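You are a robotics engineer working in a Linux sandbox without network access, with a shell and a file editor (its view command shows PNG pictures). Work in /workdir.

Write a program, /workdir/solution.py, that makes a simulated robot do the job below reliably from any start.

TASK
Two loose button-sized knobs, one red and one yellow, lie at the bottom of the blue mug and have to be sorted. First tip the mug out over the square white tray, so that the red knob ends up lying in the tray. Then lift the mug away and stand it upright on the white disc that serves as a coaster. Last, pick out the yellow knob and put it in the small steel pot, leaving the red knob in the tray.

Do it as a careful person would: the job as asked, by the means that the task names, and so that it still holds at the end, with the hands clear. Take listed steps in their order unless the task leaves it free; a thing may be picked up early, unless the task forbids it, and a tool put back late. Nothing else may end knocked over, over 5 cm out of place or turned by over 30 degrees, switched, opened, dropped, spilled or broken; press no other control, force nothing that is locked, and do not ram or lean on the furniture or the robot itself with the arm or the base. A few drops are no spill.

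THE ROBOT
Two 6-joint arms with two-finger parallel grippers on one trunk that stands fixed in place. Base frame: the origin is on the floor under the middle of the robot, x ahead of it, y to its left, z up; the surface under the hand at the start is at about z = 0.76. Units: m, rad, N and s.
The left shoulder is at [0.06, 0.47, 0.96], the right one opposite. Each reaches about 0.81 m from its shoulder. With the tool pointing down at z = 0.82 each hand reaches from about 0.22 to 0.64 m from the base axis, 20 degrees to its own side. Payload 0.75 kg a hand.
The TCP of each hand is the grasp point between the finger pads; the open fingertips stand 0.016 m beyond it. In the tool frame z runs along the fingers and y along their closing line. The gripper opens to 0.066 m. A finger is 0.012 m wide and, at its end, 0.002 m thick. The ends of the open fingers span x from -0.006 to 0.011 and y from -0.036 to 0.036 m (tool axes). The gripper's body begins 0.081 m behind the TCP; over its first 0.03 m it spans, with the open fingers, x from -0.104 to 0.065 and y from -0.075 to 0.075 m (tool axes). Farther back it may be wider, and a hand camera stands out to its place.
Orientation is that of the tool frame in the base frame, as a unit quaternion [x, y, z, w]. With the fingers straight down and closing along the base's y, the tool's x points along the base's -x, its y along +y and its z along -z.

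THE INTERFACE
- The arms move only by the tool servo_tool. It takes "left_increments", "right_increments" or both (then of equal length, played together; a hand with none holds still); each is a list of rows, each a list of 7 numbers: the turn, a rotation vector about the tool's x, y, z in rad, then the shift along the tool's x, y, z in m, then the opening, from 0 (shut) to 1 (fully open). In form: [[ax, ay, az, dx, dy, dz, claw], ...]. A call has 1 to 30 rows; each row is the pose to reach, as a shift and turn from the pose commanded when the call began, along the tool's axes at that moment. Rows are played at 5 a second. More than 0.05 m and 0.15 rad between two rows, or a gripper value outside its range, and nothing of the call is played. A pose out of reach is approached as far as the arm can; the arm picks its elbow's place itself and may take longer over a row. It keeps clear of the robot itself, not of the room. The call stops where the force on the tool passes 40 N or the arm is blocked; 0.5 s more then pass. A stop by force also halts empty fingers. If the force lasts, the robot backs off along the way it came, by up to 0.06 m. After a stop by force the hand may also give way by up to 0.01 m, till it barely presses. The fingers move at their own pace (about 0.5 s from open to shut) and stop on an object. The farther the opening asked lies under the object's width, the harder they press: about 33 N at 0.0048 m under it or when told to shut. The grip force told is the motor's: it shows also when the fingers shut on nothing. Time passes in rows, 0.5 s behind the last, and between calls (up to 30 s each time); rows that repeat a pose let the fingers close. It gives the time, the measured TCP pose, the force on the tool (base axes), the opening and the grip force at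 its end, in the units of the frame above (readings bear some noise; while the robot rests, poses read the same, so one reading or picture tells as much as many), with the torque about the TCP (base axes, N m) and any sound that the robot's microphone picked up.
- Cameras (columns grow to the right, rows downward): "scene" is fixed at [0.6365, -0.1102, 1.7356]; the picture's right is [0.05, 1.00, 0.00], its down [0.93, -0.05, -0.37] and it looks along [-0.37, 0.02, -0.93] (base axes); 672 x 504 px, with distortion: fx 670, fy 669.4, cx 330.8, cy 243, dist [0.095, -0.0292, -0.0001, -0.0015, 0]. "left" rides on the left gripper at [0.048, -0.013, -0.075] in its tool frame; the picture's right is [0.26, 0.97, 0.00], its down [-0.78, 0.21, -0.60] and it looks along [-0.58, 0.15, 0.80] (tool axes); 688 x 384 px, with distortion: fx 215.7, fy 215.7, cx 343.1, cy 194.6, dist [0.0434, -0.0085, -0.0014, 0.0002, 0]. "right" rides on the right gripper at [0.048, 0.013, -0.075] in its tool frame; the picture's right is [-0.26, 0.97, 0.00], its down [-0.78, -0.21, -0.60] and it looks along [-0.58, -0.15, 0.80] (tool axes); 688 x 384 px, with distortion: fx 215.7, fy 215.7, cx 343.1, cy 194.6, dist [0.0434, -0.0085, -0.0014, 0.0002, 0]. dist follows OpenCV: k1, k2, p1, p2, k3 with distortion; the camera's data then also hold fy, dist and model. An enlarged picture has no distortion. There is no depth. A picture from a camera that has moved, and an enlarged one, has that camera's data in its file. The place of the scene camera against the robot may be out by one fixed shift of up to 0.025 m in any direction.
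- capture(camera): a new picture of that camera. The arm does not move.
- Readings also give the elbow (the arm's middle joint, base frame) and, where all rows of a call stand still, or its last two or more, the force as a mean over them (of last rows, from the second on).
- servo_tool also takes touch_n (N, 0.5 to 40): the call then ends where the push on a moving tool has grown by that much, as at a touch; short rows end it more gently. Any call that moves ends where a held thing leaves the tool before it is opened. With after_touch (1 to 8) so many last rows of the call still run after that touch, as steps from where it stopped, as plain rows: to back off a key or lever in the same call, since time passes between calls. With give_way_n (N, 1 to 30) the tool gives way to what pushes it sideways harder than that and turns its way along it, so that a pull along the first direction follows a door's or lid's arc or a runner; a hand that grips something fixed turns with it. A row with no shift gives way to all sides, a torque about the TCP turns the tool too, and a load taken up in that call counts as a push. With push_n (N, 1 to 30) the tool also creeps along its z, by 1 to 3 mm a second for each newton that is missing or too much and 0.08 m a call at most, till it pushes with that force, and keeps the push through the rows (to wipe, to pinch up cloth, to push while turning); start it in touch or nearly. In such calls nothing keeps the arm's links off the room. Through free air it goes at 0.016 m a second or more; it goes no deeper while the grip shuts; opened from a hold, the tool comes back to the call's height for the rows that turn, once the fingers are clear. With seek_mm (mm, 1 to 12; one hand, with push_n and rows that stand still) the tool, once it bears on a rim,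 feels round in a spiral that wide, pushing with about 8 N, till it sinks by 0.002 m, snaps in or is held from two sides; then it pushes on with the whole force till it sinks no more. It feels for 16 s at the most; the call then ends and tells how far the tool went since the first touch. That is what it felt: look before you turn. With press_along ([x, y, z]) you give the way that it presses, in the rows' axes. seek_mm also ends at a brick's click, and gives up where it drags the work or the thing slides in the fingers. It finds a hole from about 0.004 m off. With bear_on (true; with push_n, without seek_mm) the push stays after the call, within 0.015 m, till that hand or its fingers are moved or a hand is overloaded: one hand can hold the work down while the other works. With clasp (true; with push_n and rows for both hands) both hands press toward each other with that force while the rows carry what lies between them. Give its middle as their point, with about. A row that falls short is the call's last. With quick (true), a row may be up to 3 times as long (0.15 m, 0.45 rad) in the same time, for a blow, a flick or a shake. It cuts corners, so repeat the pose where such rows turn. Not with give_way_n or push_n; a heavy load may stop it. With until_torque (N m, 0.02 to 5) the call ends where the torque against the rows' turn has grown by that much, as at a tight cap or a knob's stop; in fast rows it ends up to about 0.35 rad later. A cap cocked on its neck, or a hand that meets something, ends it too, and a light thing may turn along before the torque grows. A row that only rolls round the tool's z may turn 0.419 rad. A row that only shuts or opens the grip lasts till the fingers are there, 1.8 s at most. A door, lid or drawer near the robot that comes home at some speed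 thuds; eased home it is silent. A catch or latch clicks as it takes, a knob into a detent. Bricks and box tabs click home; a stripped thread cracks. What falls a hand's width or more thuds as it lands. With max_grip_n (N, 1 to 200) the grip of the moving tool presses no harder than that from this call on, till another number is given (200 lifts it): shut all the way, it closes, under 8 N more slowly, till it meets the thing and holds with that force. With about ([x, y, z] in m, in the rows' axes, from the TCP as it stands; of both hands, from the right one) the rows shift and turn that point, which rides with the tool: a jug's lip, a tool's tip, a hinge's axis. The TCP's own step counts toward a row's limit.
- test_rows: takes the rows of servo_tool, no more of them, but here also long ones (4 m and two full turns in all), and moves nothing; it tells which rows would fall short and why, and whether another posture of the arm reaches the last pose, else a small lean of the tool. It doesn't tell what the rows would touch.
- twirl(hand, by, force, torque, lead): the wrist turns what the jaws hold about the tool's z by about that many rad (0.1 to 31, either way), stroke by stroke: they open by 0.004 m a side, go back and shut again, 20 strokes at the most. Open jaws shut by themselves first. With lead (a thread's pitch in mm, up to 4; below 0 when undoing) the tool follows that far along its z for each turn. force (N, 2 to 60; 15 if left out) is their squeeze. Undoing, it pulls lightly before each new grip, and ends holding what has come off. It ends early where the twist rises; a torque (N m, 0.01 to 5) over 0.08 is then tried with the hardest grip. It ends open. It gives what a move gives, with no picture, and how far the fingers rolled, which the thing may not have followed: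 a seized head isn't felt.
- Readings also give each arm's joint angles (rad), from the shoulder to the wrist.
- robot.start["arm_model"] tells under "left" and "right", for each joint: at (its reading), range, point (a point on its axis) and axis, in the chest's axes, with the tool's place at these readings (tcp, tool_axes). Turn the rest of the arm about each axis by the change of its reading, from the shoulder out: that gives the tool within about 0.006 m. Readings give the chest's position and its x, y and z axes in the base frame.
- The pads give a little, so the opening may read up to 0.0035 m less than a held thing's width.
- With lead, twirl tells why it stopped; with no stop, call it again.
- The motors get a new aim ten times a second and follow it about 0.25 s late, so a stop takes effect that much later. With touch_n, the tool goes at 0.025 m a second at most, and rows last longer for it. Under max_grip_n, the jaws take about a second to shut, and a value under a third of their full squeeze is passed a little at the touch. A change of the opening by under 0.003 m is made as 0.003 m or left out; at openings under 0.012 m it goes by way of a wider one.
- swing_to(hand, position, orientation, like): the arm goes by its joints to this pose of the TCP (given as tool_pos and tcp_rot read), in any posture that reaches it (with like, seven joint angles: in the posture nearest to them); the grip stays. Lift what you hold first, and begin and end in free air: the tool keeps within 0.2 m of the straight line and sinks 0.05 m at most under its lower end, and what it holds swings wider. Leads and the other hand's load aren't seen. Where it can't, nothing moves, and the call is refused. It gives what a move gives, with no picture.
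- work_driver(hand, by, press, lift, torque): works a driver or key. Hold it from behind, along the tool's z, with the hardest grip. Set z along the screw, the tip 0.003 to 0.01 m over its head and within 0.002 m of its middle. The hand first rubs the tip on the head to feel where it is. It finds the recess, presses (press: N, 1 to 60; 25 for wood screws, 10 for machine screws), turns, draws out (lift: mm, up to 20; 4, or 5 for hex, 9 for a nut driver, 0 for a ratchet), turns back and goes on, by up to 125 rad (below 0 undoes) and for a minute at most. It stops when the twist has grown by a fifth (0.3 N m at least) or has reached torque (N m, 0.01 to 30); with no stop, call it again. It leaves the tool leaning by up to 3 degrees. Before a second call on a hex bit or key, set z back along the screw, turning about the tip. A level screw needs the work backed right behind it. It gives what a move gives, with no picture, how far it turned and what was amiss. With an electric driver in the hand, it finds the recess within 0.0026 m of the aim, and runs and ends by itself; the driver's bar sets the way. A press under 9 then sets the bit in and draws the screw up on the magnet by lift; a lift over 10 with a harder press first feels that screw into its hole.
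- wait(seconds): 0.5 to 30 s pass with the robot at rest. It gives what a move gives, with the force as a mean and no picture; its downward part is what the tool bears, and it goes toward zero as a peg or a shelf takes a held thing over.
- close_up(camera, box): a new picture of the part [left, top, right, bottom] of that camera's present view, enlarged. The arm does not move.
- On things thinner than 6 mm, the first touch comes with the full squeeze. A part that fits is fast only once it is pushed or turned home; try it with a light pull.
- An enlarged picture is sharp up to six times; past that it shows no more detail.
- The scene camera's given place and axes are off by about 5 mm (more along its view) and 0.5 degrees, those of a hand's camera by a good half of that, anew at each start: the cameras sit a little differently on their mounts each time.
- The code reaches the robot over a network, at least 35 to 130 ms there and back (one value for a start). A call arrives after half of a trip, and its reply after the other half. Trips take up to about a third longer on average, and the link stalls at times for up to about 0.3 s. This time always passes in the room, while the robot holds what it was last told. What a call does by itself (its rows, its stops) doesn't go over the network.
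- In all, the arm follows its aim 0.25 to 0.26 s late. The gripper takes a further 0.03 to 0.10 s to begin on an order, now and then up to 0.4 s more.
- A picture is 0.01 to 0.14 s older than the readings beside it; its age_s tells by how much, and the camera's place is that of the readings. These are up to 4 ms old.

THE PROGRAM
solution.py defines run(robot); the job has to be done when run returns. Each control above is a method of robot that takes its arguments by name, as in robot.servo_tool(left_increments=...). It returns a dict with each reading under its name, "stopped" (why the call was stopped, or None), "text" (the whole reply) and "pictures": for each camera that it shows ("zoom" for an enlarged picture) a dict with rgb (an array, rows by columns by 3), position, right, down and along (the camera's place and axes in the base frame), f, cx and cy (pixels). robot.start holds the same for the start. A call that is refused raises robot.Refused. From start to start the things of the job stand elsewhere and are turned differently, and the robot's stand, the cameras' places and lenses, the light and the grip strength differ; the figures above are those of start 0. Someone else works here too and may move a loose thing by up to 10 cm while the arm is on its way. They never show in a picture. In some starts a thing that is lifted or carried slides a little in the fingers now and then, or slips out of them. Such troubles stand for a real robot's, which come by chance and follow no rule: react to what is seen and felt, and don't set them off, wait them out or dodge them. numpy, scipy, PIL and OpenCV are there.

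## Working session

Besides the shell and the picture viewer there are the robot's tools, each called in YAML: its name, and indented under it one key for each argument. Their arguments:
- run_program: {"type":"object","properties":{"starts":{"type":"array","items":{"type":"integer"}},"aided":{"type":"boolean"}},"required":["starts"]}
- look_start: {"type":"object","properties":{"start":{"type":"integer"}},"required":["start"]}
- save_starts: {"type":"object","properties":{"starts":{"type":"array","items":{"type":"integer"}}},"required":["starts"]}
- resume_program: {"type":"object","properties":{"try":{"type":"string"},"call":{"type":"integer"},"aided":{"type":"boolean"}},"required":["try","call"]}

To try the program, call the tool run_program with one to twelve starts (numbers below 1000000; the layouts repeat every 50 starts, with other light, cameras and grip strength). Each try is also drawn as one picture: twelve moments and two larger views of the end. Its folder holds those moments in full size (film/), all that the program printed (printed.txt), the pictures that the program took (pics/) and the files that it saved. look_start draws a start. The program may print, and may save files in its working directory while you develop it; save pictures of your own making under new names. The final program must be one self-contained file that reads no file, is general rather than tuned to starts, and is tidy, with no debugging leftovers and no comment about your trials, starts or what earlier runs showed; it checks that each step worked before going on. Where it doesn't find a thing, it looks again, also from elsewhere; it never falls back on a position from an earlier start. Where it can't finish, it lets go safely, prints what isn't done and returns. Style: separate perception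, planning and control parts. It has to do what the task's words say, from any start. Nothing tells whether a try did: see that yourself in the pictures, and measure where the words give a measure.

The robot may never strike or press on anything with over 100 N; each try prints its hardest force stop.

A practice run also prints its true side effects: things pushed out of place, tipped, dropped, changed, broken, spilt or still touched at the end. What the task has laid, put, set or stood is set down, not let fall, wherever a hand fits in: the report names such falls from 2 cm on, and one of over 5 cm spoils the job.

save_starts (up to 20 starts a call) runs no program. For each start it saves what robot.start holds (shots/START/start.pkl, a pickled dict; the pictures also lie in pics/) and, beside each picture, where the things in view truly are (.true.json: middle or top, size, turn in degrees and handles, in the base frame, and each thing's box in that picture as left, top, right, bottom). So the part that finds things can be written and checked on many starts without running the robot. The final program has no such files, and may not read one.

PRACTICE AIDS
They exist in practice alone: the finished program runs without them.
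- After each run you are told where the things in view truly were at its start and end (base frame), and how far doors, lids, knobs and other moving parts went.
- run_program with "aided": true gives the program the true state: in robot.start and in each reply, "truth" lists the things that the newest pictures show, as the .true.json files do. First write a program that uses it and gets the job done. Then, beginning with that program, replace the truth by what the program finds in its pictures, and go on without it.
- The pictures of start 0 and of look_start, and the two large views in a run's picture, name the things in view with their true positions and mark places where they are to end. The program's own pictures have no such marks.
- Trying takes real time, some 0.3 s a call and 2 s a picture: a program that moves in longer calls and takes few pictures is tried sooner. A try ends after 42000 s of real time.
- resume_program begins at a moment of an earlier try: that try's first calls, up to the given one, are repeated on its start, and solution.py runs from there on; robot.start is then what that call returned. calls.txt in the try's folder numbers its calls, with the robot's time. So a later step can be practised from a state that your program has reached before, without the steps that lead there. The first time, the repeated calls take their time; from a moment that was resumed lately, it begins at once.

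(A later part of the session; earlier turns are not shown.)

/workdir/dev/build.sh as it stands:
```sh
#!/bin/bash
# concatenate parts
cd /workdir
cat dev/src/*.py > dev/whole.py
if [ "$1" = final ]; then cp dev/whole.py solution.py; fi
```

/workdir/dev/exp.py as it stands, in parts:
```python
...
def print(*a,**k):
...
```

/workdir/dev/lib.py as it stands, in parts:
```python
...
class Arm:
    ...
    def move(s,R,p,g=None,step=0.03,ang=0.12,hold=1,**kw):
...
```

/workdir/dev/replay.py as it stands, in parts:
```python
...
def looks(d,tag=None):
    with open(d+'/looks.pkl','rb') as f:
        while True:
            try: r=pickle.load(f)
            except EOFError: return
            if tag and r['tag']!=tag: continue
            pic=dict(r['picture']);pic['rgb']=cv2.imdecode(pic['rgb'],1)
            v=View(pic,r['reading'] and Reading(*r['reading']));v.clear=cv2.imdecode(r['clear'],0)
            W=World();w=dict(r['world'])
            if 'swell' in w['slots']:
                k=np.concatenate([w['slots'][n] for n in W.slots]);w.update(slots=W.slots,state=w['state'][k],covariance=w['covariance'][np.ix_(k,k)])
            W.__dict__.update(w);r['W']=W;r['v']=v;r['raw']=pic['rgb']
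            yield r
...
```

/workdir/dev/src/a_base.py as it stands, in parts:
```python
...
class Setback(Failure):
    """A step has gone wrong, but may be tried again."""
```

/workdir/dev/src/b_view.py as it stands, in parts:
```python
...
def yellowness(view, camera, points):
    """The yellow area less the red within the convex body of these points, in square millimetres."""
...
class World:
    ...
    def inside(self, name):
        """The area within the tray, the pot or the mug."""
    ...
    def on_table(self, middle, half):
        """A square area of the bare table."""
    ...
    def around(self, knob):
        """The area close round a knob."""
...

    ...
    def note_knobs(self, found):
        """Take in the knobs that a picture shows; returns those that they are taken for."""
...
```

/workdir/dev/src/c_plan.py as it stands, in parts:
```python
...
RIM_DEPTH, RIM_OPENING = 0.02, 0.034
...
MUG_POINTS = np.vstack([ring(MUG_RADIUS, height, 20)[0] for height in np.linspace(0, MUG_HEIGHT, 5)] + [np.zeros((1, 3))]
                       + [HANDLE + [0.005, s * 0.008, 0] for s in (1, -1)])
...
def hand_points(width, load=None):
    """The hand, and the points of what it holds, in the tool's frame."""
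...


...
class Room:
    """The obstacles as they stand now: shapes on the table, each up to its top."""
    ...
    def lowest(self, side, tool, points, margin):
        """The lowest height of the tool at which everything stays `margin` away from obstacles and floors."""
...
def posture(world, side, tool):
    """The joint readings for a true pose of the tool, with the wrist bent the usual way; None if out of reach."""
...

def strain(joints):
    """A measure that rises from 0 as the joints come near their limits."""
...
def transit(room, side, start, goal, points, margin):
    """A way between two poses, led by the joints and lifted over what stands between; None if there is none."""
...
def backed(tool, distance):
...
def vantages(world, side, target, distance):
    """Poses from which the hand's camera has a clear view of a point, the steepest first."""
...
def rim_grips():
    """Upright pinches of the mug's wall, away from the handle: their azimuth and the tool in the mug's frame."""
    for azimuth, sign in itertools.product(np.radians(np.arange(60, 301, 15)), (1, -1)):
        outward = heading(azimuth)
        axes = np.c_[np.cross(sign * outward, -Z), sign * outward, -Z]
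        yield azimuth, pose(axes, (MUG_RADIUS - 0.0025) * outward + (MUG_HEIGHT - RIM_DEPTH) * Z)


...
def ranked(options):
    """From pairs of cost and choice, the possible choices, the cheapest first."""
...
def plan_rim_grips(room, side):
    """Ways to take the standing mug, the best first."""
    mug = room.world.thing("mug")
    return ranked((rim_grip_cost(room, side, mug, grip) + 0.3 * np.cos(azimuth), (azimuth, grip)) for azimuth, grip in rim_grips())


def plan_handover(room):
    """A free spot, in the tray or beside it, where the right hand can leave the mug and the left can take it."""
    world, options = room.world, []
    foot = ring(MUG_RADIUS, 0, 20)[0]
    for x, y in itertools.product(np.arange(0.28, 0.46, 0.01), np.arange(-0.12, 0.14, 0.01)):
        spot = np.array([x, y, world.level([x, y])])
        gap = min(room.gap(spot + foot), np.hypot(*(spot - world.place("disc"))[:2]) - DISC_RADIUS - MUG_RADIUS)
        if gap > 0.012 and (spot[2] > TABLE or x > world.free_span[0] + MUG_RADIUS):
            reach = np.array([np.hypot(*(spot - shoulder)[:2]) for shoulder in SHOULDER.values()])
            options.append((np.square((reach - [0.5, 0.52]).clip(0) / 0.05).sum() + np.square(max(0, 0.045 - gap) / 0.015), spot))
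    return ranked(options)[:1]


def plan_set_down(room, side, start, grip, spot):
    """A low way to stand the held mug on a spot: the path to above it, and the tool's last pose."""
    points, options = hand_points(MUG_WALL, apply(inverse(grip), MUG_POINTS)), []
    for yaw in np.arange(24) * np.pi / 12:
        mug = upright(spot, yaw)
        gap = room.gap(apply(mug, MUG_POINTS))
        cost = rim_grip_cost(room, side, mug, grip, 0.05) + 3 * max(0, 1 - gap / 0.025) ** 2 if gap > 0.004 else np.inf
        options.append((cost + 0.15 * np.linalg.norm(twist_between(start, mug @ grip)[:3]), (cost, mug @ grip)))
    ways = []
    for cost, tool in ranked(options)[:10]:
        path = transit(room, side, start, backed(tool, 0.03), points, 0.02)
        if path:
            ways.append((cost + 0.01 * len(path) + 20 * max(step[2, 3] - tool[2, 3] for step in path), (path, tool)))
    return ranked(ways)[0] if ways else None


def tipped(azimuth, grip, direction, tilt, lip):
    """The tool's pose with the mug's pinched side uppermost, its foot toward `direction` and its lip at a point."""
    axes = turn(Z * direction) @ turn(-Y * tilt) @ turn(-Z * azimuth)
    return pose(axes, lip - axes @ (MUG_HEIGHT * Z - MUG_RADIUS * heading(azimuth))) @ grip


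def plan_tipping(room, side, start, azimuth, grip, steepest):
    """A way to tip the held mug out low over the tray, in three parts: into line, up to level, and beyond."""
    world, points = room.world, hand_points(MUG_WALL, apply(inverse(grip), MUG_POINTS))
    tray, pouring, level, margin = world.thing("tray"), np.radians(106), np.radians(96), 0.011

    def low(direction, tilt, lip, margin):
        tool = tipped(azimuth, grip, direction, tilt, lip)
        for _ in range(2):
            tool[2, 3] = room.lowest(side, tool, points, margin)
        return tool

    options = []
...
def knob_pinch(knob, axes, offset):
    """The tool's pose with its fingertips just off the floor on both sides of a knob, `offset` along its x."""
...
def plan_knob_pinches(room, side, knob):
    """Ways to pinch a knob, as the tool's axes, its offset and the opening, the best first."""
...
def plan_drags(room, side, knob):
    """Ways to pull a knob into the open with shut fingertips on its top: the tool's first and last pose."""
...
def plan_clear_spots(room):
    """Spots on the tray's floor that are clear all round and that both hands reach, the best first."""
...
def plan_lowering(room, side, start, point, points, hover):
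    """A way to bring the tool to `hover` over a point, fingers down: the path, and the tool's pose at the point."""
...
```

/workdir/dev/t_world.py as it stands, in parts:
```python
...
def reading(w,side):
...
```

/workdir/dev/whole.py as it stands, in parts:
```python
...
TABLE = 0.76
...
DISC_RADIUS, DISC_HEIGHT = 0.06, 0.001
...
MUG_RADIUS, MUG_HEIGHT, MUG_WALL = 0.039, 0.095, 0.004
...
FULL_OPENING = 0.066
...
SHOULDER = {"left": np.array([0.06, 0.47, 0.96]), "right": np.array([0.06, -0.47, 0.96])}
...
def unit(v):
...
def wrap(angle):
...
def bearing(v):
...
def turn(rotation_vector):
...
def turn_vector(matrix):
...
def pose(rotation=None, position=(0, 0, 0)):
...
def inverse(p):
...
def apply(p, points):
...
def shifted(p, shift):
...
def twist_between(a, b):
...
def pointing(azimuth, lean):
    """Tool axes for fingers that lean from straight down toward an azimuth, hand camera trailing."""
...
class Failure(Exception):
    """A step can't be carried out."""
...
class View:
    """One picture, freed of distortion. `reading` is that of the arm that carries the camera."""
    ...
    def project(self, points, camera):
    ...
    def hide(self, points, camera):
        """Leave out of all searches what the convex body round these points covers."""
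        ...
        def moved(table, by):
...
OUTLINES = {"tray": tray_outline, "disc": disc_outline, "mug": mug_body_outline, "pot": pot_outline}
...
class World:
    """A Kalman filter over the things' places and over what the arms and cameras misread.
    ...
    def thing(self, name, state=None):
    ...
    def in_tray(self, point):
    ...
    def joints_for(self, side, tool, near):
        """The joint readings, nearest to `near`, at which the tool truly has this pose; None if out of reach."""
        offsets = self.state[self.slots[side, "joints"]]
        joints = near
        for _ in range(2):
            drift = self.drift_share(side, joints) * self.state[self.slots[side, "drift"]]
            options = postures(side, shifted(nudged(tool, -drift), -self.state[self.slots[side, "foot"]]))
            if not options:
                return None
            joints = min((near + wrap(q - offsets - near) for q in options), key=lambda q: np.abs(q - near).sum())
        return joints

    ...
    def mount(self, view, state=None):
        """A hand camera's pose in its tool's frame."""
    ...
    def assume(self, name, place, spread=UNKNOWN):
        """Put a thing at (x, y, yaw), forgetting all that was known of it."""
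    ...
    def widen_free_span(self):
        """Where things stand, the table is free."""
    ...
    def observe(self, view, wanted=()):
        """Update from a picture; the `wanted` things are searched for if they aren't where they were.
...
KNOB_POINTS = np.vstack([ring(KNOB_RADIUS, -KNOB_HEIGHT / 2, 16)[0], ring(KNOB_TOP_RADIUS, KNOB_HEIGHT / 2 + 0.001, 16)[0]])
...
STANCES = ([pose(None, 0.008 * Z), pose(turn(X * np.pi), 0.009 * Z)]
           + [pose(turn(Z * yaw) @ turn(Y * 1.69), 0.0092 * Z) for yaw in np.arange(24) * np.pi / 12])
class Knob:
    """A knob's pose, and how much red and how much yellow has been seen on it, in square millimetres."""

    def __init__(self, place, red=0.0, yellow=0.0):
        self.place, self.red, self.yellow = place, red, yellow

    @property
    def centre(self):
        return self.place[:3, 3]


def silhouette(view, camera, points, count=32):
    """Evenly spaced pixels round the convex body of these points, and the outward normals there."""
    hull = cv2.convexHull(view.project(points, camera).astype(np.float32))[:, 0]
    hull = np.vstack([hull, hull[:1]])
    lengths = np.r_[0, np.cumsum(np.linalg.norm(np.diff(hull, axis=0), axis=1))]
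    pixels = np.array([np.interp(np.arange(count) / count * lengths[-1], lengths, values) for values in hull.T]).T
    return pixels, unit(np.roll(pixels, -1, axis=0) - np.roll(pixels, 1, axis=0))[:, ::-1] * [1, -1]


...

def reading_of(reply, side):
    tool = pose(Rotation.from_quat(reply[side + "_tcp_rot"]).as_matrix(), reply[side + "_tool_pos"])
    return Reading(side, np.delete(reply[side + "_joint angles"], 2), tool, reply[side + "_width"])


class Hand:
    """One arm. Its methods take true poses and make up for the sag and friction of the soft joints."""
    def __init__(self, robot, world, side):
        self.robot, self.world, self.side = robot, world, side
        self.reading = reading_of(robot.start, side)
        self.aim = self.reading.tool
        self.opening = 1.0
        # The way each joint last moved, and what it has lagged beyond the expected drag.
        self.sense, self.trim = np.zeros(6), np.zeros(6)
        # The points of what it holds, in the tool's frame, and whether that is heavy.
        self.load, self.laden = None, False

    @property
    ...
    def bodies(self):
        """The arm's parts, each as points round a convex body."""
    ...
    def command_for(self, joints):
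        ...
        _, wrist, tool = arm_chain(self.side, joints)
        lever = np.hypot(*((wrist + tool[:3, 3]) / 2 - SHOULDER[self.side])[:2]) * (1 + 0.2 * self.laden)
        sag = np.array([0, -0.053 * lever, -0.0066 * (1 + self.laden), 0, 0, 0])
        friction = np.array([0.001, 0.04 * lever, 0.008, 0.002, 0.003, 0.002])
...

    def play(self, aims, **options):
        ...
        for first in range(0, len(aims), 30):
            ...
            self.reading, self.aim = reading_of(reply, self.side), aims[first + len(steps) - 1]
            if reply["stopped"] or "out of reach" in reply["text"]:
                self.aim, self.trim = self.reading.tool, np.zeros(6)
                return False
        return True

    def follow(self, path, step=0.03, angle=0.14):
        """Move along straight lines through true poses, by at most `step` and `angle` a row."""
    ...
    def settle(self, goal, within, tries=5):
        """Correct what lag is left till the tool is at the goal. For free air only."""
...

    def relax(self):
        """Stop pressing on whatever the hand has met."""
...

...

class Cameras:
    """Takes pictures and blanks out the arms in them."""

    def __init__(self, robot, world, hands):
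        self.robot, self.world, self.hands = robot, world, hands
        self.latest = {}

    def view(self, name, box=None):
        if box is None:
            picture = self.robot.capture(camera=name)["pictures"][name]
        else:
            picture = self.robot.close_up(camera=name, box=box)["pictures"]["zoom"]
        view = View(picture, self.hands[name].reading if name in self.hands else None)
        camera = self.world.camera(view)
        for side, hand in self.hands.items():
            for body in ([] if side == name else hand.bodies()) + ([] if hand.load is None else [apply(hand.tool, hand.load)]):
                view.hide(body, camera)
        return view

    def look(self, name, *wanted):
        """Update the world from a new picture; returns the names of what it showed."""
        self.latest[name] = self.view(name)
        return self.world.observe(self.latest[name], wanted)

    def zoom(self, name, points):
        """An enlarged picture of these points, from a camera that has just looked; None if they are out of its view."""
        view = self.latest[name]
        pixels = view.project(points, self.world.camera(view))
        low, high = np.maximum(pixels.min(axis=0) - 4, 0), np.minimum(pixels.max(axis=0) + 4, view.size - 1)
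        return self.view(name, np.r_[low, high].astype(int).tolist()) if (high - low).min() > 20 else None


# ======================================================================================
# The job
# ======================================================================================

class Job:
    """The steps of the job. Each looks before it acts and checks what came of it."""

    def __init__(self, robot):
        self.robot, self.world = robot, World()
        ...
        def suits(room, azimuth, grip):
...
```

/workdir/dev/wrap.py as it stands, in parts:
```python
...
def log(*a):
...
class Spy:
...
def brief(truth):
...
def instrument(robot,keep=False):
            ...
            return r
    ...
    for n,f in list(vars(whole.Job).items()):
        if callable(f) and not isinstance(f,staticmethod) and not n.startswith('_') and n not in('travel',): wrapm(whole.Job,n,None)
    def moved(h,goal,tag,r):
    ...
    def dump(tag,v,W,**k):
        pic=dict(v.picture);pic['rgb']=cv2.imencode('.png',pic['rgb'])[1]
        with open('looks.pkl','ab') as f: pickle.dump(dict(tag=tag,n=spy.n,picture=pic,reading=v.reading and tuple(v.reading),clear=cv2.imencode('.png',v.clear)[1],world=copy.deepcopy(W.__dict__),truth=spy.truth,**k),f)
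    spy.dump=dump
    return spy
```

```bash
cd /workdir && python3 - <<'EOF'
p='dev/src/d_control.py';s=open(p).read()
s=s.replace('''def reading_of(reply, side):''','''# What a hand holds, and the tool's pose in that thing's frame.
Hold = namedtuple("Hold", "name grip")


def reading_of(reply, side):''')
s=s.replace('''        # The points of what it holds, in the tool's frame, and whether that is heavy.
        self.load, self.laden = None, False
''','''        self.hold = None
''')
s=s.replace('''    @property
    def points(self):
        return hand_points(self.reading.width, self.load)
''','''    @property
    def load(self):
        """The points of what it holds, in the tool's frame."""
        return self.hold and apply(inverse(self.hold.grip), MUG_POINTS if self.hold.name == "mug" else KNOB_POINTS)

    @property
    def points(self):
        return hand_points(max(self.reading.width, self.opening * FULL_OPENING), self.load)

    @property
    def slipped(self):
        return self.hold is not None and self.reading.width < (0.002 if self.hold.name == "mug" else 0.009)
''')
s=s.replace('''        lever = np.hypot(*((wrist + tool[:3, 3]) / 2 - SHOULDER[self.side])[:2]) * (1 + 0.2 * self.laden)
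        sag = np.array([0, -0.053 * lever, -0.0066 * (1 + self.laden), 0, 0, 0])''','''        laden = self.hold is not None and self.hold.name == "mug"
        lever = np.hypot(*((wrist + tool[:3, 3]) / 2 - SHOULDER[self.side])[:2]) * (1 + 0.2 * laden)
        sag = np.array([0, -0.053 * lever, -0.0066 * (1 + laden), 0, 0, 0])''')
s=s.replace('''            if reply["stopped"] or "out of reach" in reply["text"]:
                self.aim, self.trim = self.reading.tool, np.zeros(6)
                return False
        return True
''','''            halted = reply["stopped"] or "out of reach" in reply["text"]
            if halted:
                self.aim, self.trim = self.reading.tool, np.zeros(6)
            if self.slipped:
                raise Setback("the %s slipped from the fingers" % self.hold.name)
            if halted:
                return False
        return True
''')
s=s.replace('''    def relax(self):''','''    def move(self, path, within=None, **pace):
        """Follow a path that has to be there and to be gone in full; `within` is how near to come to its end."""
        if not (path and self.follow(path, **pace) and (within is None or self.settle(path[-1], within))):
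            raise Setback("the %s arm can't get there" % self.side)

    def relax(self):''')
a=s.index('class Cameras')
s=s[:a]+'''class Cameras:
    """Takes pictures, blanks out the arms in them, and passes what they show to the world."""

    def __init__(self, robot, world, hands):
        self.robot, self.world, self.hands = robot, world, hands

    def view(self, name, box=None):
        if box is None:
            picture = self.robot.capture(camera=name)["pictures"][name]
        else:
            picture = self.robot.close_up(camera=name, box=box)["pictures"]["zoom"]
        return View(picture, self.hands[name].reading if name in self.hands else None)

    def without_arms(self, view):
        camera = self.world.camera(view)
        for hand in self.hands.values():
            for body in ([] if view.reading is hand.reading else hand.bodies()) + ([apply(hand.tool, hand.load)] if hand.hold else []):
                view.hide(body, camera)
        return view

    def look(self, name, *wanted):
        """Update the world from a new picture; returns the names of what it showed."""
        return self.world.observe(self.without_arms(self.view(name)), wanted)

    def zoom(self, name, points):
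        """Update the world from a new picture, and enlarge what it shows round these points; None if it doesn't."""
        view = self.without_arms(self.view(name))
        self.world.observe(view)
        reach = np.vstack([points + 0.018 * corner for corner in (X + Z, Y + Z, -X, -Y)])
        pixels = view.project(reach, self.world.camera(view))
        low, high = np.maximum(pixels.min(axis=0), 0), np.minimum(pixels.max(axis=0), view.size - 1)
        return self.view(name, np.r_[low, high].astype(int).tolist()) if (high - low).min() > 20 else None

    def knobs_in(self, name, area):
        """The knobs that a camera sees in the area that `area()` gives."""
        view = self.zoom(name, area().spots) if len(area().spots) else None
        return find_knobs(self.without_arms(view), self.world.camera(view), area()) if view else []


'''
open(p,'w').write(s)

p='dev/src/c_plan.py';s=open(p).read()
s=s.replace('''    """Upright pinches of the mug's wall, away from the handle: their azimuth and the tool in the mug's frame."""''','''    """Upright pinches of the mug's wall, away from the handle, as the tool's pose in the mug's frame."""''')
s=s.replace("yield azimuth, pose(axes, (MUG_RADIUS","yield pose(axes, (MUG_RADIUS")
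s=s.replace("0.3 * np.cos(azimuth), (azimuth, grip)) for azimuth, grip in rim_grips())","0.3 * grip[0, 3] / MUG_RADIUS, grip) for grip in rim_grips())")
s=s.replace('''def tipped(azimuth, grip, direction, tilt, lip):
    """The tool's pose with the mug's pinched side uppermost, its foot toward `direction` and its lip at a point."""
''','''def tipped(grip, direction, tilt, lip):
    """The tool's pose with the mug's pinched side uppermost, its foot toward `direction` and its lip at a point."""
    azimuth = bearing(grip[:3, 3])
''')
s=s.replace("tipped(azimuth, grip,","tipped(grip,").replace("def plan_tipping(room, side, start, azimuth, grip, steepest):","def plan_tipping(room, side, start, grip):")
s=s.replace("tray, pouring, level, margin = world.thing(\"tray\"), np.radians(106), np.radians(96), 0.011","tray, margin = world.thing(\"tray\"), 0.011\n    level, pouring, steepest = np.radians([96, 106, 120])")
s=s.rstrip('\n')+'''


def plan_showing(room, side, start, grip, points, eye):
    """A way to turn the cap of a held knob toward an eye, low over the tray."""
    options = []
    for azimuth, lean, roll in itertools.product(np.arange(12) * np.pi / 6, (1.4, 1.7, 2.0), np.arange(4) * np.pi / 2):
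        tool = pose(pointing(azimuth, lean) @ turn(Z * roll), room.world.place("tray") + 0.1 * Z)
        tool[2, 3] = room.lowest(side, tool, points, 0.025)
        facing, joints = (tool @ inverse(grip))[:3, 2] @ unit(eye - tool[:3, 3]), posture(room.world, side, tool)
        if facing > 0.25 and joints is not None:
            options.append((strain(joints) + 10 * tool[2, 3] - 2 * facing, tool))
    paths = (transit(room, side, start, tool, points, 0.02) for tool in ranked(options))
    return next((path for path in paths if path), None)

'''
open(p,'w').write(s)
EOF
cat > dev/src/e_job.py <<'EOF'
# ======================================================================================
# The job
# ======================================================================================

# The tool's height over the table at which the fingers still clear the pot's rim.
POT_DEPTH = 0.044
# The least difference in yellowness that tells the knobs apart, in square millimetres.
CLEAR_COLOUR = 20


class Job:
    """The steps of the job. Each looks before it acts and checks what came of it."""

    def __init__(self, robot):
        self.robot, self.world = robot, World()
        self.hands = {side: Hand(robot, self.world, side) for side in SHOULDER}
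        self.left, self.right = self.hands["left"], self.hands["right"]
        self.cameras = Cameras(robot, self.world, self.hands)
        self.steps = {"find the things": self.survey, "tip the mug out over the tray": self.tip_mug,
                      "stand the mug on the disc": self.rest_mug, "put the yellow knob in the pot": self.sort_knobs}
        self.to_do = list(self.steps)

    def work(self):
        setbacks = 0
        while self.to_do:
            try:
                self.steps[self.to_do[0]]()
                del self.to_do[0]
            except Setback as setback:
                setbacks += 1
                if setbacks > 14:
                    raise
                print("Trying again: %s." % setback)
                self.recover()

    def recover(self):
        """Take account of what has slipped, and draw the empty hands back."""
        for hand in self.hands.values():
            if hand.slipped:
                if hand.hold.name == "mug":
                    self.leave_mug(hand, 0.03)
                hand.hold = None
            if hand.hold is None:
                if hand.tool[2, 3] < TABLE + 0.16:
                    hand.follow([shifted(backed(hand.tool, 0.04), 0.03 * Z)], step=0.015)
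                self.park(hand)

    def give_up(self):
        """Set down whatever is still held, and draw the hands back."""
        for hand in self.hands.values():
            if hand.hold and not hand.slipped:
                if hand.hold.name == "mug":
                    self.stand_mug(hand, plan_handover(Room(self.world)))
                else:
                    self.lay_knob(hand, 0.0)
        self.recover()

    # ---- moving and looking ----

    @staticmethod
    def lookout(side, x=0.23, y=0.32, z=1.17, lean=0.2, inward=0.3):
        """A pose high on a hand's own side, from which its camera overlooks the table."""
        sign = np.sign(SHOULDER[side][1])
        return pose(pointing(-sign * inward, lean), [x, sign * y, z])

    def way(self, hand, goal, margin=0.025):
        return transit(Room(self.world), hand.side, hand.tool, goal, hand.points, margin)

    def travel(self, hand, goal):
        path = self.way(hand, goal)
        return path is not None and hand.follow(path, step=0.04)

    def park(self, hand):
        hand.opening = 1.0
        goal = self.lookout(hand.side)
        if np.linalg.norm((hand.tool - goal)[:3, 3]) > 0.05 and not self.travel(hand, goal):
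            hand.follow([shifted(hand.tool, 0.1 * Z), goal])

    def make_room(self, hand):
        """Get the other arm out of this one's way."""
        self.park(self.left if hand is self.right else self.right)

    def survey(self):
        """Find all four things, from as many places as it takes."""
        for hand in self.hands.values():
            hand.follow([self.lookout(hand.side)], step=0.04)
        for place in (None, (0.26, 0.2, 1.12, 0.15, 0.0), (0.3, 0.36, 1.08, 0.0, 0.6), (0.22, 0.25, 1.2, 0.35, -0.2)):
            for name in ("right", "left", "scene") if place else ("scene", "right", "left"):
                if place and name in self.hands:
                    self.hands[name].follow([self.lookout(name, *place)], step=0.04)
                self.cameras.look(name, *self.unconfirmed())
            if place and not self.unconfirmed():
                break
        if self.world.known != set(OUTLINES):
            raise Failure("not found: " + ", ".join(sorted(set(OUTLINES) - self.world.known)))
        self.world.widen_free_span()

    def unconfirmed(self):
        return [name for name in OUTLINES if len(self.world.witnesses[name]) < 2]

    def overlook(self, hand, target, distance, choice=0):
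        """Bring a point before a hand's camera; tells whether that could be done."""
        self.make_room(hand)
        hand.opening = 1.0
        options = list(vantages(self.world, hand.side, target, distance))
        return bool(options) and self.travel(hand, options[choice % len(options)])

    def locate(self, hand, name, distance=0.3):
        """Bring a thing before a hand's camera, looking from elsewhere if it isn't where it was."""
        handle_seen = name != "mug"
        for attempt in range(6):
            target = self.world.place(name) + 0.04 * Z
            arrived = self.overlook(hand, target, distance + 0.02 * attempt, attempt)
            seen = self.cameras.look(hand.side, name) if arrived else set()
            handle_seen |= "handle" in seen
            if not (name in seen and handle_seen):
                for other in self.others(hand):
                    handle_seen |= "handle" in self.cameras.look(other, *({name} - seen))
            if name in seen and handle_seen and np.hypot(*(self.world.place(name) - target)[:2]) < 0.04:
                return
        raise Failure("the %s can't be found" % name)

    def others(self, hand):
        """The cameras that a hand doesn't carry."""
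        return ["scene"] + [side for side in self.hands if side != hand.side]

    def confirm(self, name, cameras, within=0.015):
        """Make sure, with the first of these cameras that sees it, that a thing hasn't been moved."""
        before = self.world.place(name)
        any(name in self.cameras.look(camera, name) for camera in cameras)
        if np.linalg.norm(self.world.place(name) - before) > within:
            raise Setback("the %s has been moved" % name)

    # ---- the mug ----

    def take_mug(self, hand, suits):
        """Pinch the mug's wall, by a grip that suits, and lift it a little."""
        self.locate(hand, "mug")
        self.world.widen_free_span()
        grip = self.mug_grip(hand, suits)
        if grip is None:
            raise Setback("the %s hand can't reach the mug" % hand.side)
        self.close_in(hand, grip)
        tool = self.world.thing("mug") @ grip
        hand.move([tool], step=0.012)
        hand.settle(tool, 0.003, tries=2)
        if not 0.002 < hand.grip(0) < 0.009:
            hand.grip(RIM_OPENING)
            raise Setback("the fingers missed the mug's wall")
        self.world.known.discard("mug")
        hand.hold = Hold("mug", grip)
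        hand.move([backed(tool, 0.03)], step=0.008)

    def mug_grip(self, hand, suits):
        room = Room(self.world, without=["mug"])
        return next((grip for grip in plan_rim_grips(room, hand.side) if suits(room, grip)), None)

    def close_in(self, hand, grip):
        """Come down to just over the mug's rim, watching that it stays where it was."""
        planned = self.world.thing("mug")
        hand.opening = RIM_OPENING / FULL_OPENING
        for height in (0.075, 0.05):
            goal = backed(self.world.thing("mug") @ grip, height)
            hand.move(self.way(hand, goal) if height > 0.06 else [goal], 0.004)
            seen = self.cameras.look(hand.side)
            shift = twist_between(planned, self.world.thing("mug"))
            if "mug" not in seen and height < 0.06 or np.linalg.norm(shift[3:]) > 0.02 or abs(shift[2]) > 0.3:
                raise Setback("the mug is not where it was")
        hand.move([backed(self.world.thing("mug") @ grip, 0.05)], 0.0025)

    def check_hold(self, hand):
        """See how the mug sits in the fingers now; tells whether it is still held deep."""
        view = self.cameras.view(hand.side)
        grip = held_mug(view, self.world.mount(view), hand.hold.grip)
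        if grip is not None:
            hand.hold = Hold("mug", grip)
        return hand.hold.grip[2, 3] < MUG_HEIGHT - 0.4 * RIM_DEPTH

    def leave_mug(self, hand, spread):
        """Take the mug to stand where the hand has last held it."""
        mug = hand.tool @ inverse(hand.hold.grip)
        self.world.assume("mug", [*apply(mug, MUG_HEIGHT / 2 * Z)[:2], bearing(mug[:3, 0])], [spread, spread, 25 * spread])
        hand.hold = None

    def stand_mug(self, hand, spot, before_landing=lambda: None):
        """Carry the mug low to a spot, set it down there and rise out of it."""
        self.check_hold(hand)
        way = plan_set_down(Room(self.world), hand.side, hand.tool, hand.hold.grip, spot)
        if way is None:
            raise Failure("there is no way to set the mug down")
        path, mug = way
        hand.move(path, step=0.02, angle=0.1)
        before_landing()
        self.check_hold(hand)
        tool = mug @ hand.hold.grip
        hand.move([backed(tool, 0.025)], 0.003)
        hand.move([backed(tool, 0.01)], step=0.007)
        hand.follow([backed(tool, -0.008)], step=0.004)
        hand.relax()
        self.leave_mug(hand, 0.006)
        hand.grip(RIM_OPENING)
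        hand.follow([backed(hand.tool, 0.065)], step=0.015)

    def hold_mug(self, suits=lambda room, grip: True):
        """Have the mug in the left hand. If that can't reach it, the right hand first brings it nearer."""
        if self.left.hold:
            return
        if self.right.hold or self.mug_grip(self.left, suits) is None:
            if not self.right.hold:
                self.take_mug(self.right, lambda room, grip: True)
            self.confirm("tray", self.others(self.right), np.inf)
            self.stand_mug(self.right, plan_handover(Room(self.world)), lambda: self.confirm("tray", self.others(self.right)))
        self.take_mug(self.left, suits)

    def tip_mug(self):
        hand = self.left
        self.hold_mug(lambda room, grip: plan_tipping(room, hand.side, backed(self.world.thing("mug") @ grip, 0.03), grip))
        self.confirm("tray", self.others(hand), np.inf)
        plan = self.check_hold(hand) and plan_tipping(Room(self.world), hand.side, hand.tool, hand.hold.grip)
        if not plan:
            self.stand_mug(hand, plan_handover(Room(self.world)))
            raise Setback("the mug needs a new grip")
        lining_up, tilting, beyond = plan
        hand.move(lining_up, step=0.02, angle=0.1)
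        self.confirm("tray", self.others(hand))
        hand.move(tilting, step=0.02, angle=0.08)
        hand.settle(tilting[-1], 0.004)
        hand.move(beyond[:8], angle=0.012)
        hand.move(beyond[8:], angle=0.03)
        self.robot.wait(seconds=1.0)
        hand.move([shifted(tool, 0.015 * Z) for tool in (tilting + beyond)[::-1]], step=0.02, angle=0.08)

    def mug_is_on_disc(self):
        return "mug" in self.world.known and np.hypot(*(self.world.place("mug") - self.world.place("disc"))[:2]) < 0.014

    def rest_mug(self):
        hand = self.left
        if not self.mug_is_on_disc():
            self.hold_mug()
            self.confirm("disc", self.others(hand), np.inf)
            self.stand_mug(hand, self.world.place("disc") + DISC_HEIGHT * Z, lambda: self.confirm("disc", ["scene", "left"]))
        self.locate(hand, "mug")
        self.confirm("disc", ["left", "scene"], np.inf)
        if not self.mug_is_on_disc():
            raise Setback("the mug is off the middle of the disc")

    # ---- the knobs ----

    def spot_knobs(self, camera, area):
        return self.world.note_knobs(self.cameras.knobs_in(camera, area))

    def nearer_hand(self, point):
        return self.left if point[1] > -0.05 else self.right

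    def holds_knob(self, name):
        """Look into the pot or the mug for a knob."""
        for choice in range(3):
            self.locate(self.left, name)
            if self.overlook(self.left, self.world.place(name), 0.24, choice) and \
                    self.cameras.knobs_in("left", lambda: self.world.inside(name)):
                return True
        return False

    def count_knobs(self):
        """Account for both knobs. Leaves those that lie in the open in the world; returns how many are in the pot."""
        world, seen = self.world, set()
        self.park(self.left)
        self.make_room(self.left)
        self.confirm("tray", ["scene", "right", "left"], np.inf)
        for camera in ("right", "left", "scene"):
            seen.update(self.spot_knobs(camera, lambda: world.inside("tray")))
        potted = len(seen) < 2 and self.holds_knob("pot")
        for corner in itertools.product((-0.06, 0.06), repeat=2):
            target = apply(world.thing("tray"), np.array([*corner, 0]))
            hand = self.nearer_hand(target)
            if len(seen) + potted < 2 and self.overlook(hand, target, 0.27):
                seen.update(self.spot_knobs(hand.side, lambda: world.inside("tray")))
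        world.knobs = [knob for knob in world.knobs if knob in seen]
        if len(seen) + potted < 2 and self.holds_knob("mug"):
            self.to_do = list(self.steps)[1:]
            raise Setback("a knob is still in the mug")
        middles = [np.array([x, y, TABLE]) for x in (0.29, 0.46) for y in np.arange(-0.42, 0.5, 0.17)]
        for middle in sorted(middles, key=lambda point: np.linalg.norm(point - (world.place("tray") + world.place("pot")) / 2)):
            hand = self.nearer_hand(middle)
            if len(world.knobs) + potted < 2 and self.overlook(hand, middle, 0.3):
                self.spot_knobs(hand.side, lambda: world.on_table(middle, 0.1))
        if len(world.knobs) + potted != 2:
            raise Setback("the two knobs can't be made out")
        return potted

    def colours_are_clear(self):
        return np.ptp([knob.yellowness for knob in self.world.knobs]) > CLEAR_COLOUR

    def sort_knobs(self):
        world = self.world
        for _ in range(8):
            potted = self.count_knobs()
            for choice, knob in itertools.product((0, 4), [] if potted else list(world.knobs)):
                hand = self.nearer_hand(knob.centre)
                if not self.colours_are_clear() and self.overlook(hand, knob.centre, 0.19, choice):
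                    self.spot_knobs(hand.side, lambda: world.around(knob))
            red, *yellow = sorted(world.knobs, key=lambda knob: knob.yellowness)
            if potted and red.yellowness > CLEAR_COLOUR:
                raise Failure("the wrong knob is in the pot")
            if not world.in_tray(red.centre):
                self.shift_knob(red)
            elif yellow:
                self.pot_knob(yellow[0])
            elif self.mug_is_on_disc():
                return
            else:
                self.to_do = list(self.steps)[2:]
                raise Setback("the mug is no longer on the disc")
        raise Failure("the knobs can't be sorted")

    def pinches(self, hand, knob):
        return plan_knob_pinches(Room(self.world, without=[knob]), hand.side, knob)

    def pot_knob(self, knob):
        """Bring the knob that is taken for the yellow one to the pot, or at least nearer to that."""
        hand, clear = self.left, self.colours_are_clear()
        if not self.pinches(hand, knob):
            return self.shift_knob(knob)
        self.take_knob(hand, knob)
        if not clear:
            knob.yellowness += self.show_knob(hand)
            if knob.yellowness < CLEAR_COLOUR:
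                return self.lay_knob(hand, knob.yellowness)
        self.confirm("pot", self.others(hand), np.inf)
        for _ in range(3):
            before = self.world.place("pot")
            way = plan_lowering(Room(self.world), hand.side, hand.tool, before + POT_DEPTH * Z, hand.points, 0.08)
            hand.move(way and way[0], 0.004, step=0.025, angle=0.12)
            seen = any("pot" in self.cameras.look(camera, "pot") for camera in [hand.side] + self.others(hand))
            if seen and np.linalg.norm(self.world.place("pot") - before) < 0.015:
                return self.release_knob(hand, pose(way[1][:3, :3], self.world.place("pot") + POT_DEPTH * Z), 0.075)
        self.lay_knob(hand, knob.yellowness)

    def shift_knob(self, knob):
        """Bring a knob to a clear spot in the tray, or drag it free if no hand can pinch it."""
        for hand in (self.left, self.right):
            if self.pinches(hand, knob):
                self.take_knob(hand, knob)
                return self.lay_knob(hand, knob.yellowness)
        for hand in sorted(self.hands.values(), key=lambda hand: np.linalg.norm(knob.centre - SHOULDER[hand.side])):
            if plan_drags(Room(self.world, without=[knob]), hand.side, knob):
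                return self.drag_knob(hand, knob)
        raise Failure("a knob can't be reached")

    def hover(self, hand, knob, plan):
        """Come to just short of the pose that `plan()` gives for a knob, correcting by sight. Returns that pose."""
        self.make_room(hand)
        for _ in range(4):
            tool = plan()
            goal = backed(tool, 0.045)
            near = np.abs(twist_between(hand.tool, goal) / [0.2, 0.2, 0.2, 0.015, 0.015, 0.015]).max() < 1
            hand.move([goal] if near else self.way(hand, goal, 0.015), 0.002)
            if knob not in self.spot_knobs(hand.side, lambda: self.world.around(knob)):
                raise Setback("the knob is not where it was")
            error = twist_between(tool, plan())
            if np.linalg.norm(error[:3]) < 0.01 and np.linalg.norm(error[3:]) < 0.003:
                break
        return plan()

    def take_knob(self, hand, knob):
        """Pinch a knob and lift it a little."""
        def plan():
            options = self.pinches(hand, knob)
            if not options:
                raise Setback("the knob can't be pinched")
            pinch = min(options[:4], key=lambda option: round(np.linalg.norm(turn_vector(option.axes @ hand.tool[:3, :3].T)), 2))
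            hand.opening = pinch.opening / FULL_OPENING
            return knob_pinch(knob, pinch.axes, pinch.offset)

        tool = self.hover(hand, knob, plan)
        hand.move([backed(tool, 0.03)], 0.0015, step=0.01)
        hand.move([tool], step=0.007)
        hand.settle(tool, 0.002, tries=2)
        opening = hand.reading.width
        if not 0.012 < hand.grip(0) < 0.026:
            hand.grip(opening)
            raise Setback("the fingers missed the knob")
        self.world.knobs.remove(knob)
        hand.hold = Hold("knob", inverse(knob.place) @ tool)
        hand.move([backed(tool, 0.035)], step=0.01)

    def drag_knob(self, hand, knob):
        def plan():
            options = plan_drags(Room(self.world, without=[knob]), hand.side, knob)
            if not options:
                raise Setback("the knob can't be dragged")
            return min(options[:3], key=lambda option: round(np.linalg.norm(turn_vector((option[0] @ inverse(hand.tool))[:3, :3])), 2))

        self.hover(hand, knob, lambda: plan()[0])
        first, last = plan()
        hand.opening = 0.0
        hand.move([shifted(first, 0.012 * Z)], 0.0015, step=0.01)
        hand.follow([shifted(first, -0.005 * Z), shifted(last, -0.005 * Z), shifted(last, 0.04 * Z)], step=0.004)

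    def show_knob(self, hand):
        """Turn the held knob's cap to the scene camera; returns its yellowness."""
        eye = self.world.camera(self.cameras.view("scene"))[:3, 3]
        hand.move(plan_showing(Room(self.world), hand.side, hand.tool, hand.hold.grip, hand.points, eye))
        view = self.cameras.zoom("scene", hand.tool[None, :3, 3] + [[0.02, 0.02, 0], [-0.02, -0.02, 0]])
        knob = apply(hand.tool @ inverse(hand.hold.grip), 1.8 * KNOB_POINTS)
        return yellowness(view, self.world.camera(view), knob) if view else 0.0

    def lay_knob(self, hand, colour):
        """Put the held knob down on a clear spot in the tray."""
        room = Room(self.world)
        spot = plan_clear_spots(room)[0]
        way = plan_lowering(room, hand.side, hand.tool, spot + (hand.load[:, 2].max() + 0.001) * Z, hand.points, 0.04)
        hand.move(way and way[0], 0.003, step=0.025, angle=0.12)
        self.release_knob(hand, way[1], 0.04)
        self.world.knobs.append(Knob(shifted(STANCES[0], spot), colour))

    def release_knob(self, hand, tool, hover):
        """Go straight down to a pose, open the fingers a little, and rise again."""
        hand.move([shifted(tool, hover * Z)], 0.002)
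        hand.move([tool], step=0.01)
        hand.settle(tool, 0.002, tries=2)
        hand.hold = None
        hand.grip(hand.reading.width + 0.008)
        hand.move([shifted(tool, hover * Z)], step=0.015)


def run(robot):
    job = Job(robot)
    try:
        job.work()
        for hand in job.hands.values():
            job.park(hand)
    except (Failure, robot.Refused) as failure:
        print("Stopping: %s. Not done: %s." % (failure, "; ".join(job.to_do) or "draw the hands back"))
        try:
            job.give_up()
        except (Failure, robot.Refused) as second:
            print("The hands could not be cleared: %s." % second)
EOF
python3 - <<'EOF'
p='/workdir/dev/src/c_plan.py';s=open(p).read()
s=s.replace("    return ranked(options)[:1]\n","    if not options:\n        raise Failure(\"there is no room to set the mug down\")\n    return ranked(options)[0]\n")
s=s.replace('''the path to above it, and the tool's last pose."""''','''the path to above it, and the mug's pose there."""''')
s=s.replace("(cost, mug @ grip)))","(cost, mug)))")
s=s.replace('''    for cost, tool in ranked(options)[:10]:
        path = transit(room, side, start, backed(tool, 0.03), points, 0.02)
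        if path:
            ways.append((cost + 0.01 * len(path) + 20 * max(step[2, 3] - tool[2, 3] for step in path), (path, tool)))''','''    for cost, mug in ranked(options)[:10]:
        path = transit(room, side, start, backed(mug @ grip, 0.03), points, 0.02)
        if path:
            ways.append((cost + 0.01 * len(path) + 20 * max(step[2, 3] - path[-1][2, 3] for step in path), (path, mug)))''')
open(p,'w').write(s)
p='/workdir/dev/wrap.py';s=open(p).read()
s=s.replace("n not in('travel',)","n not in('travel','way','others','unconfirmed','nearer_hand','pinches','mug_grip','mug_is_on_disc','colours_are_clear','make_room','park','overlook','spot_knobs','work')")
s=s.replace("    spy.dump=dump\n","""    spy.dump=dump
    fk=whole.find_knobs
    def find_knobs(v,cam,area):
        dump('knob',v,spy.world,area=tuple(area));r=fk(v,cam,area)
        log('   knobs #%d'%spy.n,v.reading.side if v.reading else 'scene','->',*['%s t%d y%d'%(k.centre,np.degrees(np.arccos(k.place[2,2])),k.yellowness) for k in r],brief([t for t in spy.truth or [] if t['name']!='mug']));return r
    whole.find_knobs=find_knobs
    hm=whole.held_mug
    def held_mug(v,cam,grip):
        dump('held',v,spy.world,grip=grip);r=hm(v,cam,grip)
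        log('   held #%d'%spy.n,None if r is None else 'depth %.1f'%((.095-r[2,3])*1e3)+' turn %s'%np.degrees(turn_vector((inverse(grip)@r)[:3,:3])).round(1),brief(spy.truth));return r
    whole.held_mug=held_mug
    wi=whole.World.__init__
    def winit(W): wi(W);spy.world=W
    whole.World.__init__=winit
    whole.print=lambda *a: log('PRINT #%d t=%.0f'%(spy.n,spy.t),*a)
""")
s=s.replace("world=copy.deepcopy(W.__dict__)","world=copy.deepcopy({**W.__dict__,'knobs':[(k.place,k.yellowness) for k in W.knobs]})")
open(p,'w').write(s)
p='/workdir/dev/replay.py';s=open(p).read()
s=s.replace("W.__dict__.update(w);","W.__dict__.update(w);W.knobs=[Knob(*k) for k in W.knobs];")
open(p,'w').write(s)
EOF
dev/build.sh; cat > dev/drv.py <<'EOF'
import sys; sys.path.insert(0,'/workdir/dev')
from wrap import *
import whole
def run(robot):
    robot=instrument(robot)
    try: whole.run(robot)
    except Exception: log(traceback.format_exc());print('CRASH')
    log('END #%d t=%.0f'%(robot.n,robot.t))
EOF
cp dev/drv.py solution.py; python3 -m pyflakes dev/whole.py 2>/dev/null || python3 -c "import sys;sys.path.insert(0,'dev');import whole"
```

```text
(no output)
```

run_program:
  starts: [0,1,6]
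  aided: true

```text
start 0: the program ran to its end; ended at 238 s after 151 calls; force stops 1, the hardest at 40 N; side effects: none; picture: runs/018_start0/film.png
truly, at the start (base frame, m): mug middle [0.455, -0.344, 0.807], turned 37.0 degrees; badge tub middle [0.402, -0.071, 0.775], turned -82.0 degrees; spare knob middle [0.432, -0.362, 0.775], turned 37.0 degrees; badge tub top [0.402, -0.071, 0.763], turned -82.0 degrees; blank disc middle [0.48, 0.17, 0.761], turned -90.0 degrees; spare knob middle [0.45, -0.348, 0.775], turned 37.0 degrees; cleaning pot middle [0.357, 0.151, 0.803], turned -101.0 degrees; mixer sixth channel fader middle [0.604, -0.285, 0.829], slid to 0.0 (shut 0.0, open 0.066); mixer fifth channel fader middle [0.604, -0.231, 0.829], slid to 0.0 (shut 0.0, open 0.066); mixer fourth channel fader middle [0.604, -0.177, 0.829], slid to 0.0 (shut 0.0, open 0.066); cassette recorder stop key middle [0.58, 0.093, 0.819], slid to -0.0 (shut 0.0, open 0.003); cassette recorder forward key middle [0.58, 0.124, 0.819], slid to -0.0 (shut 0.0, open 0.003); drum machine first step key middle [0.579, -0.496, 0.808], slid to -0.0 (shut 0.0, open 0.003); cassette recorder rewind key middle [0.58, 0.155, 0.819], slid to -0.0 (shut 0.0, open 0.003); mixer third channel fader middle [0.604, -0.123, 0.829], slid to 0.0 (shut 0.0, open 0.066); cassette recorder play key middle [0.58, 0.186, 0.819], slid to -0.0 (shut 0.0, open 0.003)
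truly, at the end (base frame, m): mug middle [0.472, 0.181, 0.809], turned 117.0 degrees; badge tub middle [0.402, -0.071, 0.775], turned -82.0 degrees; spare knob middle [0.442, -0.099, 0.772], turned -60.0 degrees; badge tub top [0.402, -0.071, 0.763], turned -82.0 degrees; blank disc middle [0.48, 0.169, 0.761], turned -90.0 degrees; spare knob middle [0.355, 0.156, 0.773], turned -152.0 degrees; cleaning pot middle [0.357, 0.15, 0.803], turned -102.0 degrees
truly, parts that move: mixer sixth channel fader slides from 0 (shut) to 66 (open) mm: 0 at the start, 0 to 0 on the way, 0 at the end; mixer fifth channel fader slides from 0 (shut) to 66 (open) mm: 0 at the start, 0 to 0 on the way, 0 at the end; mixer fourth channel fader slides from 0 (shut) to 66 (open) mm: 0 at the start, 0 to 0 on the way, 0 at the end; cassette recorder stop key slides from 0 (shut) to 3 (open) mm: -0 at the start, -0 to -0 on the way, -0 at the end; cassette recorder forward key slides from 0 (shut) to 3 (open) mm: -0 at the start, -0 to -0 on the way, -0 at the end; drum machine first step key slides from 0 (shut) to 3 (open) mm: -0 at the start, -0 to -0 on the way, -0 at the end; cassette recorder rewind key slides from 0 (shut) to 3 (open) mm: -0 at the start, -0 to -0 on the way, -0 at the end; mixer third channel fader slides from 0 (shut) to 66 (open) mm: 0 at the start, 0 to 0 on the way, 0 at the end

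start 1: the program ran to its end; ended at 196 s after 125 calls; force stops 0; side effects: none; picture: runs/018_start1/film.png
truly, at the start (base frame, m): mug middle [0.402, -0.286, 0.807], turned 97.0 degrees; badge tub middle [0.37, -0.04, 0.775], turned -90.0 degrees; spare knob middle [0.405, -0.315, 0.775], turned 97.0 degrees; badge tub top [0.37, -0.04, 0.763], turned -90.0 degrees; blank disc middle [0.43, 0.17, 0.761], turned -90.0 degrees; spare knob middle [0.403, -0.293, 0.775], turned 97.0 degrees; cleaning pot middle [0.303, 0.218, 0.803], turned 17.0 degrees; cassette recorder stop key middle [0.53, 0.093, 0.819], slid to -0.0 (shut 0.0, open 0.003); cassette recorder forward key middle [0.53, 0.124, 0.819], slid to -0.0 (shut 0.0, open 0.003); mixer second channel fader middle [0.554, -0.069, 0.829], slid to 0.0 (shut 0.0, open 0.066); cassette recorder rewind key middle [0.53, 0.155, 0.819], slid to -0.0 (shut 0.0, open 0.003); mixer first channel fader middle [0.587, -0.015, 0.829], slid to 0.033 (shut 0.0, open 0.066); cassette recorder level knob middle [0.583, 0.099, 0.825], turned to 135.0 degrees (shut 0.0, open 270.0); cassette recorder play key middle [0.53, 0.186, 0.819], slid to -0.0 (shut 0.0, open 0.003); mixer third channel fader middle [0.554, -0.123, 0.829], slid to 0.0 (shut 0.0, open 0.066); mixer fifth channel fader middle [0.554, -0.231, 0.829], slid to 0.0 (shut 0.0, open 0.066)
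truly, at the end (base frame, m): mug middle [0.408, 0.163, 0.809], turned -169.0 degrees; badge tub middle [0.37, -0.039, 0.775], turned -90.0 degrees; spare knob middle [0.289, -0.017, 0.773], turned -36.0 degrees; badge tub top [0.37, -0.039, 0.763], turned -90.0 degrees; blank disc middle [0.431, 0.17, 0.761], turned -90.0 degrees; spare knob middle [0.294, 0.227, 0.773], turned 2.0 degrees; cleaning pot middle [0.303, 0.219, 0.803], turned 17.0 degrees
truly, parts that move: cassette recorder stop key slides from 0 (shut) to 3 (open) mm: -0 at the start, -0 to -0 on the way, -0 at the end; cassette recorder forward key slides from 0 (shut) to 3 (open) mm: -0 at the start, -0 to -0 on the way, -0 at the end; mixer second channel fader slides from 0 (shut) to 66 (open) mm: 0 at the start, 0 to 0 on the way, 0 at the end; cassette recorder rewind key slides from 0 (shut) to 3 (open) mm: -0 at the start, -0 to -0 on the way, -0 at the end; mixer first channel fader slides from 0 (shut) to 66 (open) mm: 33 at the start, 33 to 33 on the way, 33 at the end; cassette recorder level knob turns from 0 (shut) to 270 (open) degrees: 135 at the start, 135 to 135 on the way, 135 at the end; cassette recorder play key slides from 0 (shut) to 3 (open) mm: -0 at the start, -0 to -0 on the way, -0 at the end; mixer third channel fader slides from 0 (shut) to 66 (open) mm: 0 at the start, 0 to 0 on the way, 0 at the end

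start 6: the program ran to its end; ended at 326 s after 307 calls; force stops 0; side effects: badge tub was pushed out of place; sonic pot was pushed out of place; badge tub is still touched; picture: runs/018_start6/film.png
truly, at the start (base frame, m): mug middle [0.353, -0.292, 0.807], turned 55.0 degrees; badge tub middle [0.371, -0.072, 0.775], turned 92.0 degrees; spare knob middle [0.337, -0.316, 0.775], turned 55.0 degrees; badge tub top [0.371, -0.072, 0.763], turned 92.0 degrees; blank disc middle [0.43, 0.17, 0.761], turned -90.0 degrees; spare knob middle [0.349, -0.298, 0.775], turned 55.0 degrees; cleaning pot middle [0.31, 0.291, 0.803], turned -168.0 degrees; cassette recorder stop key middle [0.53, 0.093, 0.819], slid to -0.0 (shut 0.0, open 0.003); cassette recorder forward key middle [0.53, 0.124, 0.819], slid to -0.0 (shut 0.0, open 0.003); cassette recorder rewind key middle [0.53, 0.155, 0.819], slid to -0.0 (shut 0.0, open 0.003); mixer second channel fader middle [0.554, -0.069, 0.829], slid to 0.0 (shut 0.0, open 0.066); mixer first channel fader middle [0.587, -0.015, 0.829], slid to 0.033 (shut 0.0, open 0.066); cassette recorder play key middle [0.53, 0.186, 0.819], slid to -0.0 (shut 0.0, open 0.003); cassette recorder level knob middle [0.583, 0.099, 0.825], turned to 135.0 degrees (shut 0.0, open 270.0); mixer third channel fader middle [0.554, -0.123, 0.829], slid to 0.0 (shut 0.0, open 0.066); cassette recorder record key middle [0.53, 0.217, 0.819], slid to -0.0 (shut 0.0, open 0.003)
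truly, at the end (base frame, m): mug middle [0.406, 0.307, 0.807], turned -178.0 degrees; badge tub middle [0.244, -0.195, 0.825], turned 29.0 degrees; spare knob middle [0.381, -0.24, 0.777], turned 25.0 degrees; badge tub top [0.24, -0.195, 0.814], turned 29.0 degrees; blank disc middle [0.433, 0.161, 0.761], turned -97.0 degrees; spare knob middle [0.31, -0.096, 0.801], turned -43.0 degrees; cleaning pot middle [0.278, 0.336, 0.803], turned -154.0 degrees
truly, parts that move: cassette recorder stop key slides from 0 (shut) to 3 (open) mm: -0 at the start, -0 to -0 on the way, -0 at the end; cassette recorder forward key slides from 0 (shut) to 3 (open) mm: -0 at the start, -0 to -0 on the way, -0 at the end; cassette recorder rewind key slides from 0 (shut) to 3 (open) mm: -0 at the start, -0 to -0 on the way, -0 at the end; mixer second channel fader slides from 0 (shut) to 66 (open) mm: 0 at the start, 0 to 0 on the way, 0 at the end; mixer first channel fader slides from 0 (shut) to 66 (open) mm: 33 at the start, 33 to 33 on the way, 33 at the end; cassette recorder play key slides from 0 (shut) to 3 (open) mm: -0 at the start, -0 to -0 on the way, -0 at the end; cassette recorder level knob turns from 0 (shut) to 270 (open) degrees: 135 at the start, 135 to 135 on the way, 135 at the end; mixer third channel fader slides from 0 (shut) to 66 (open) mm: 0 at the start, 0 to 0 on the way, 0 at the end
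```

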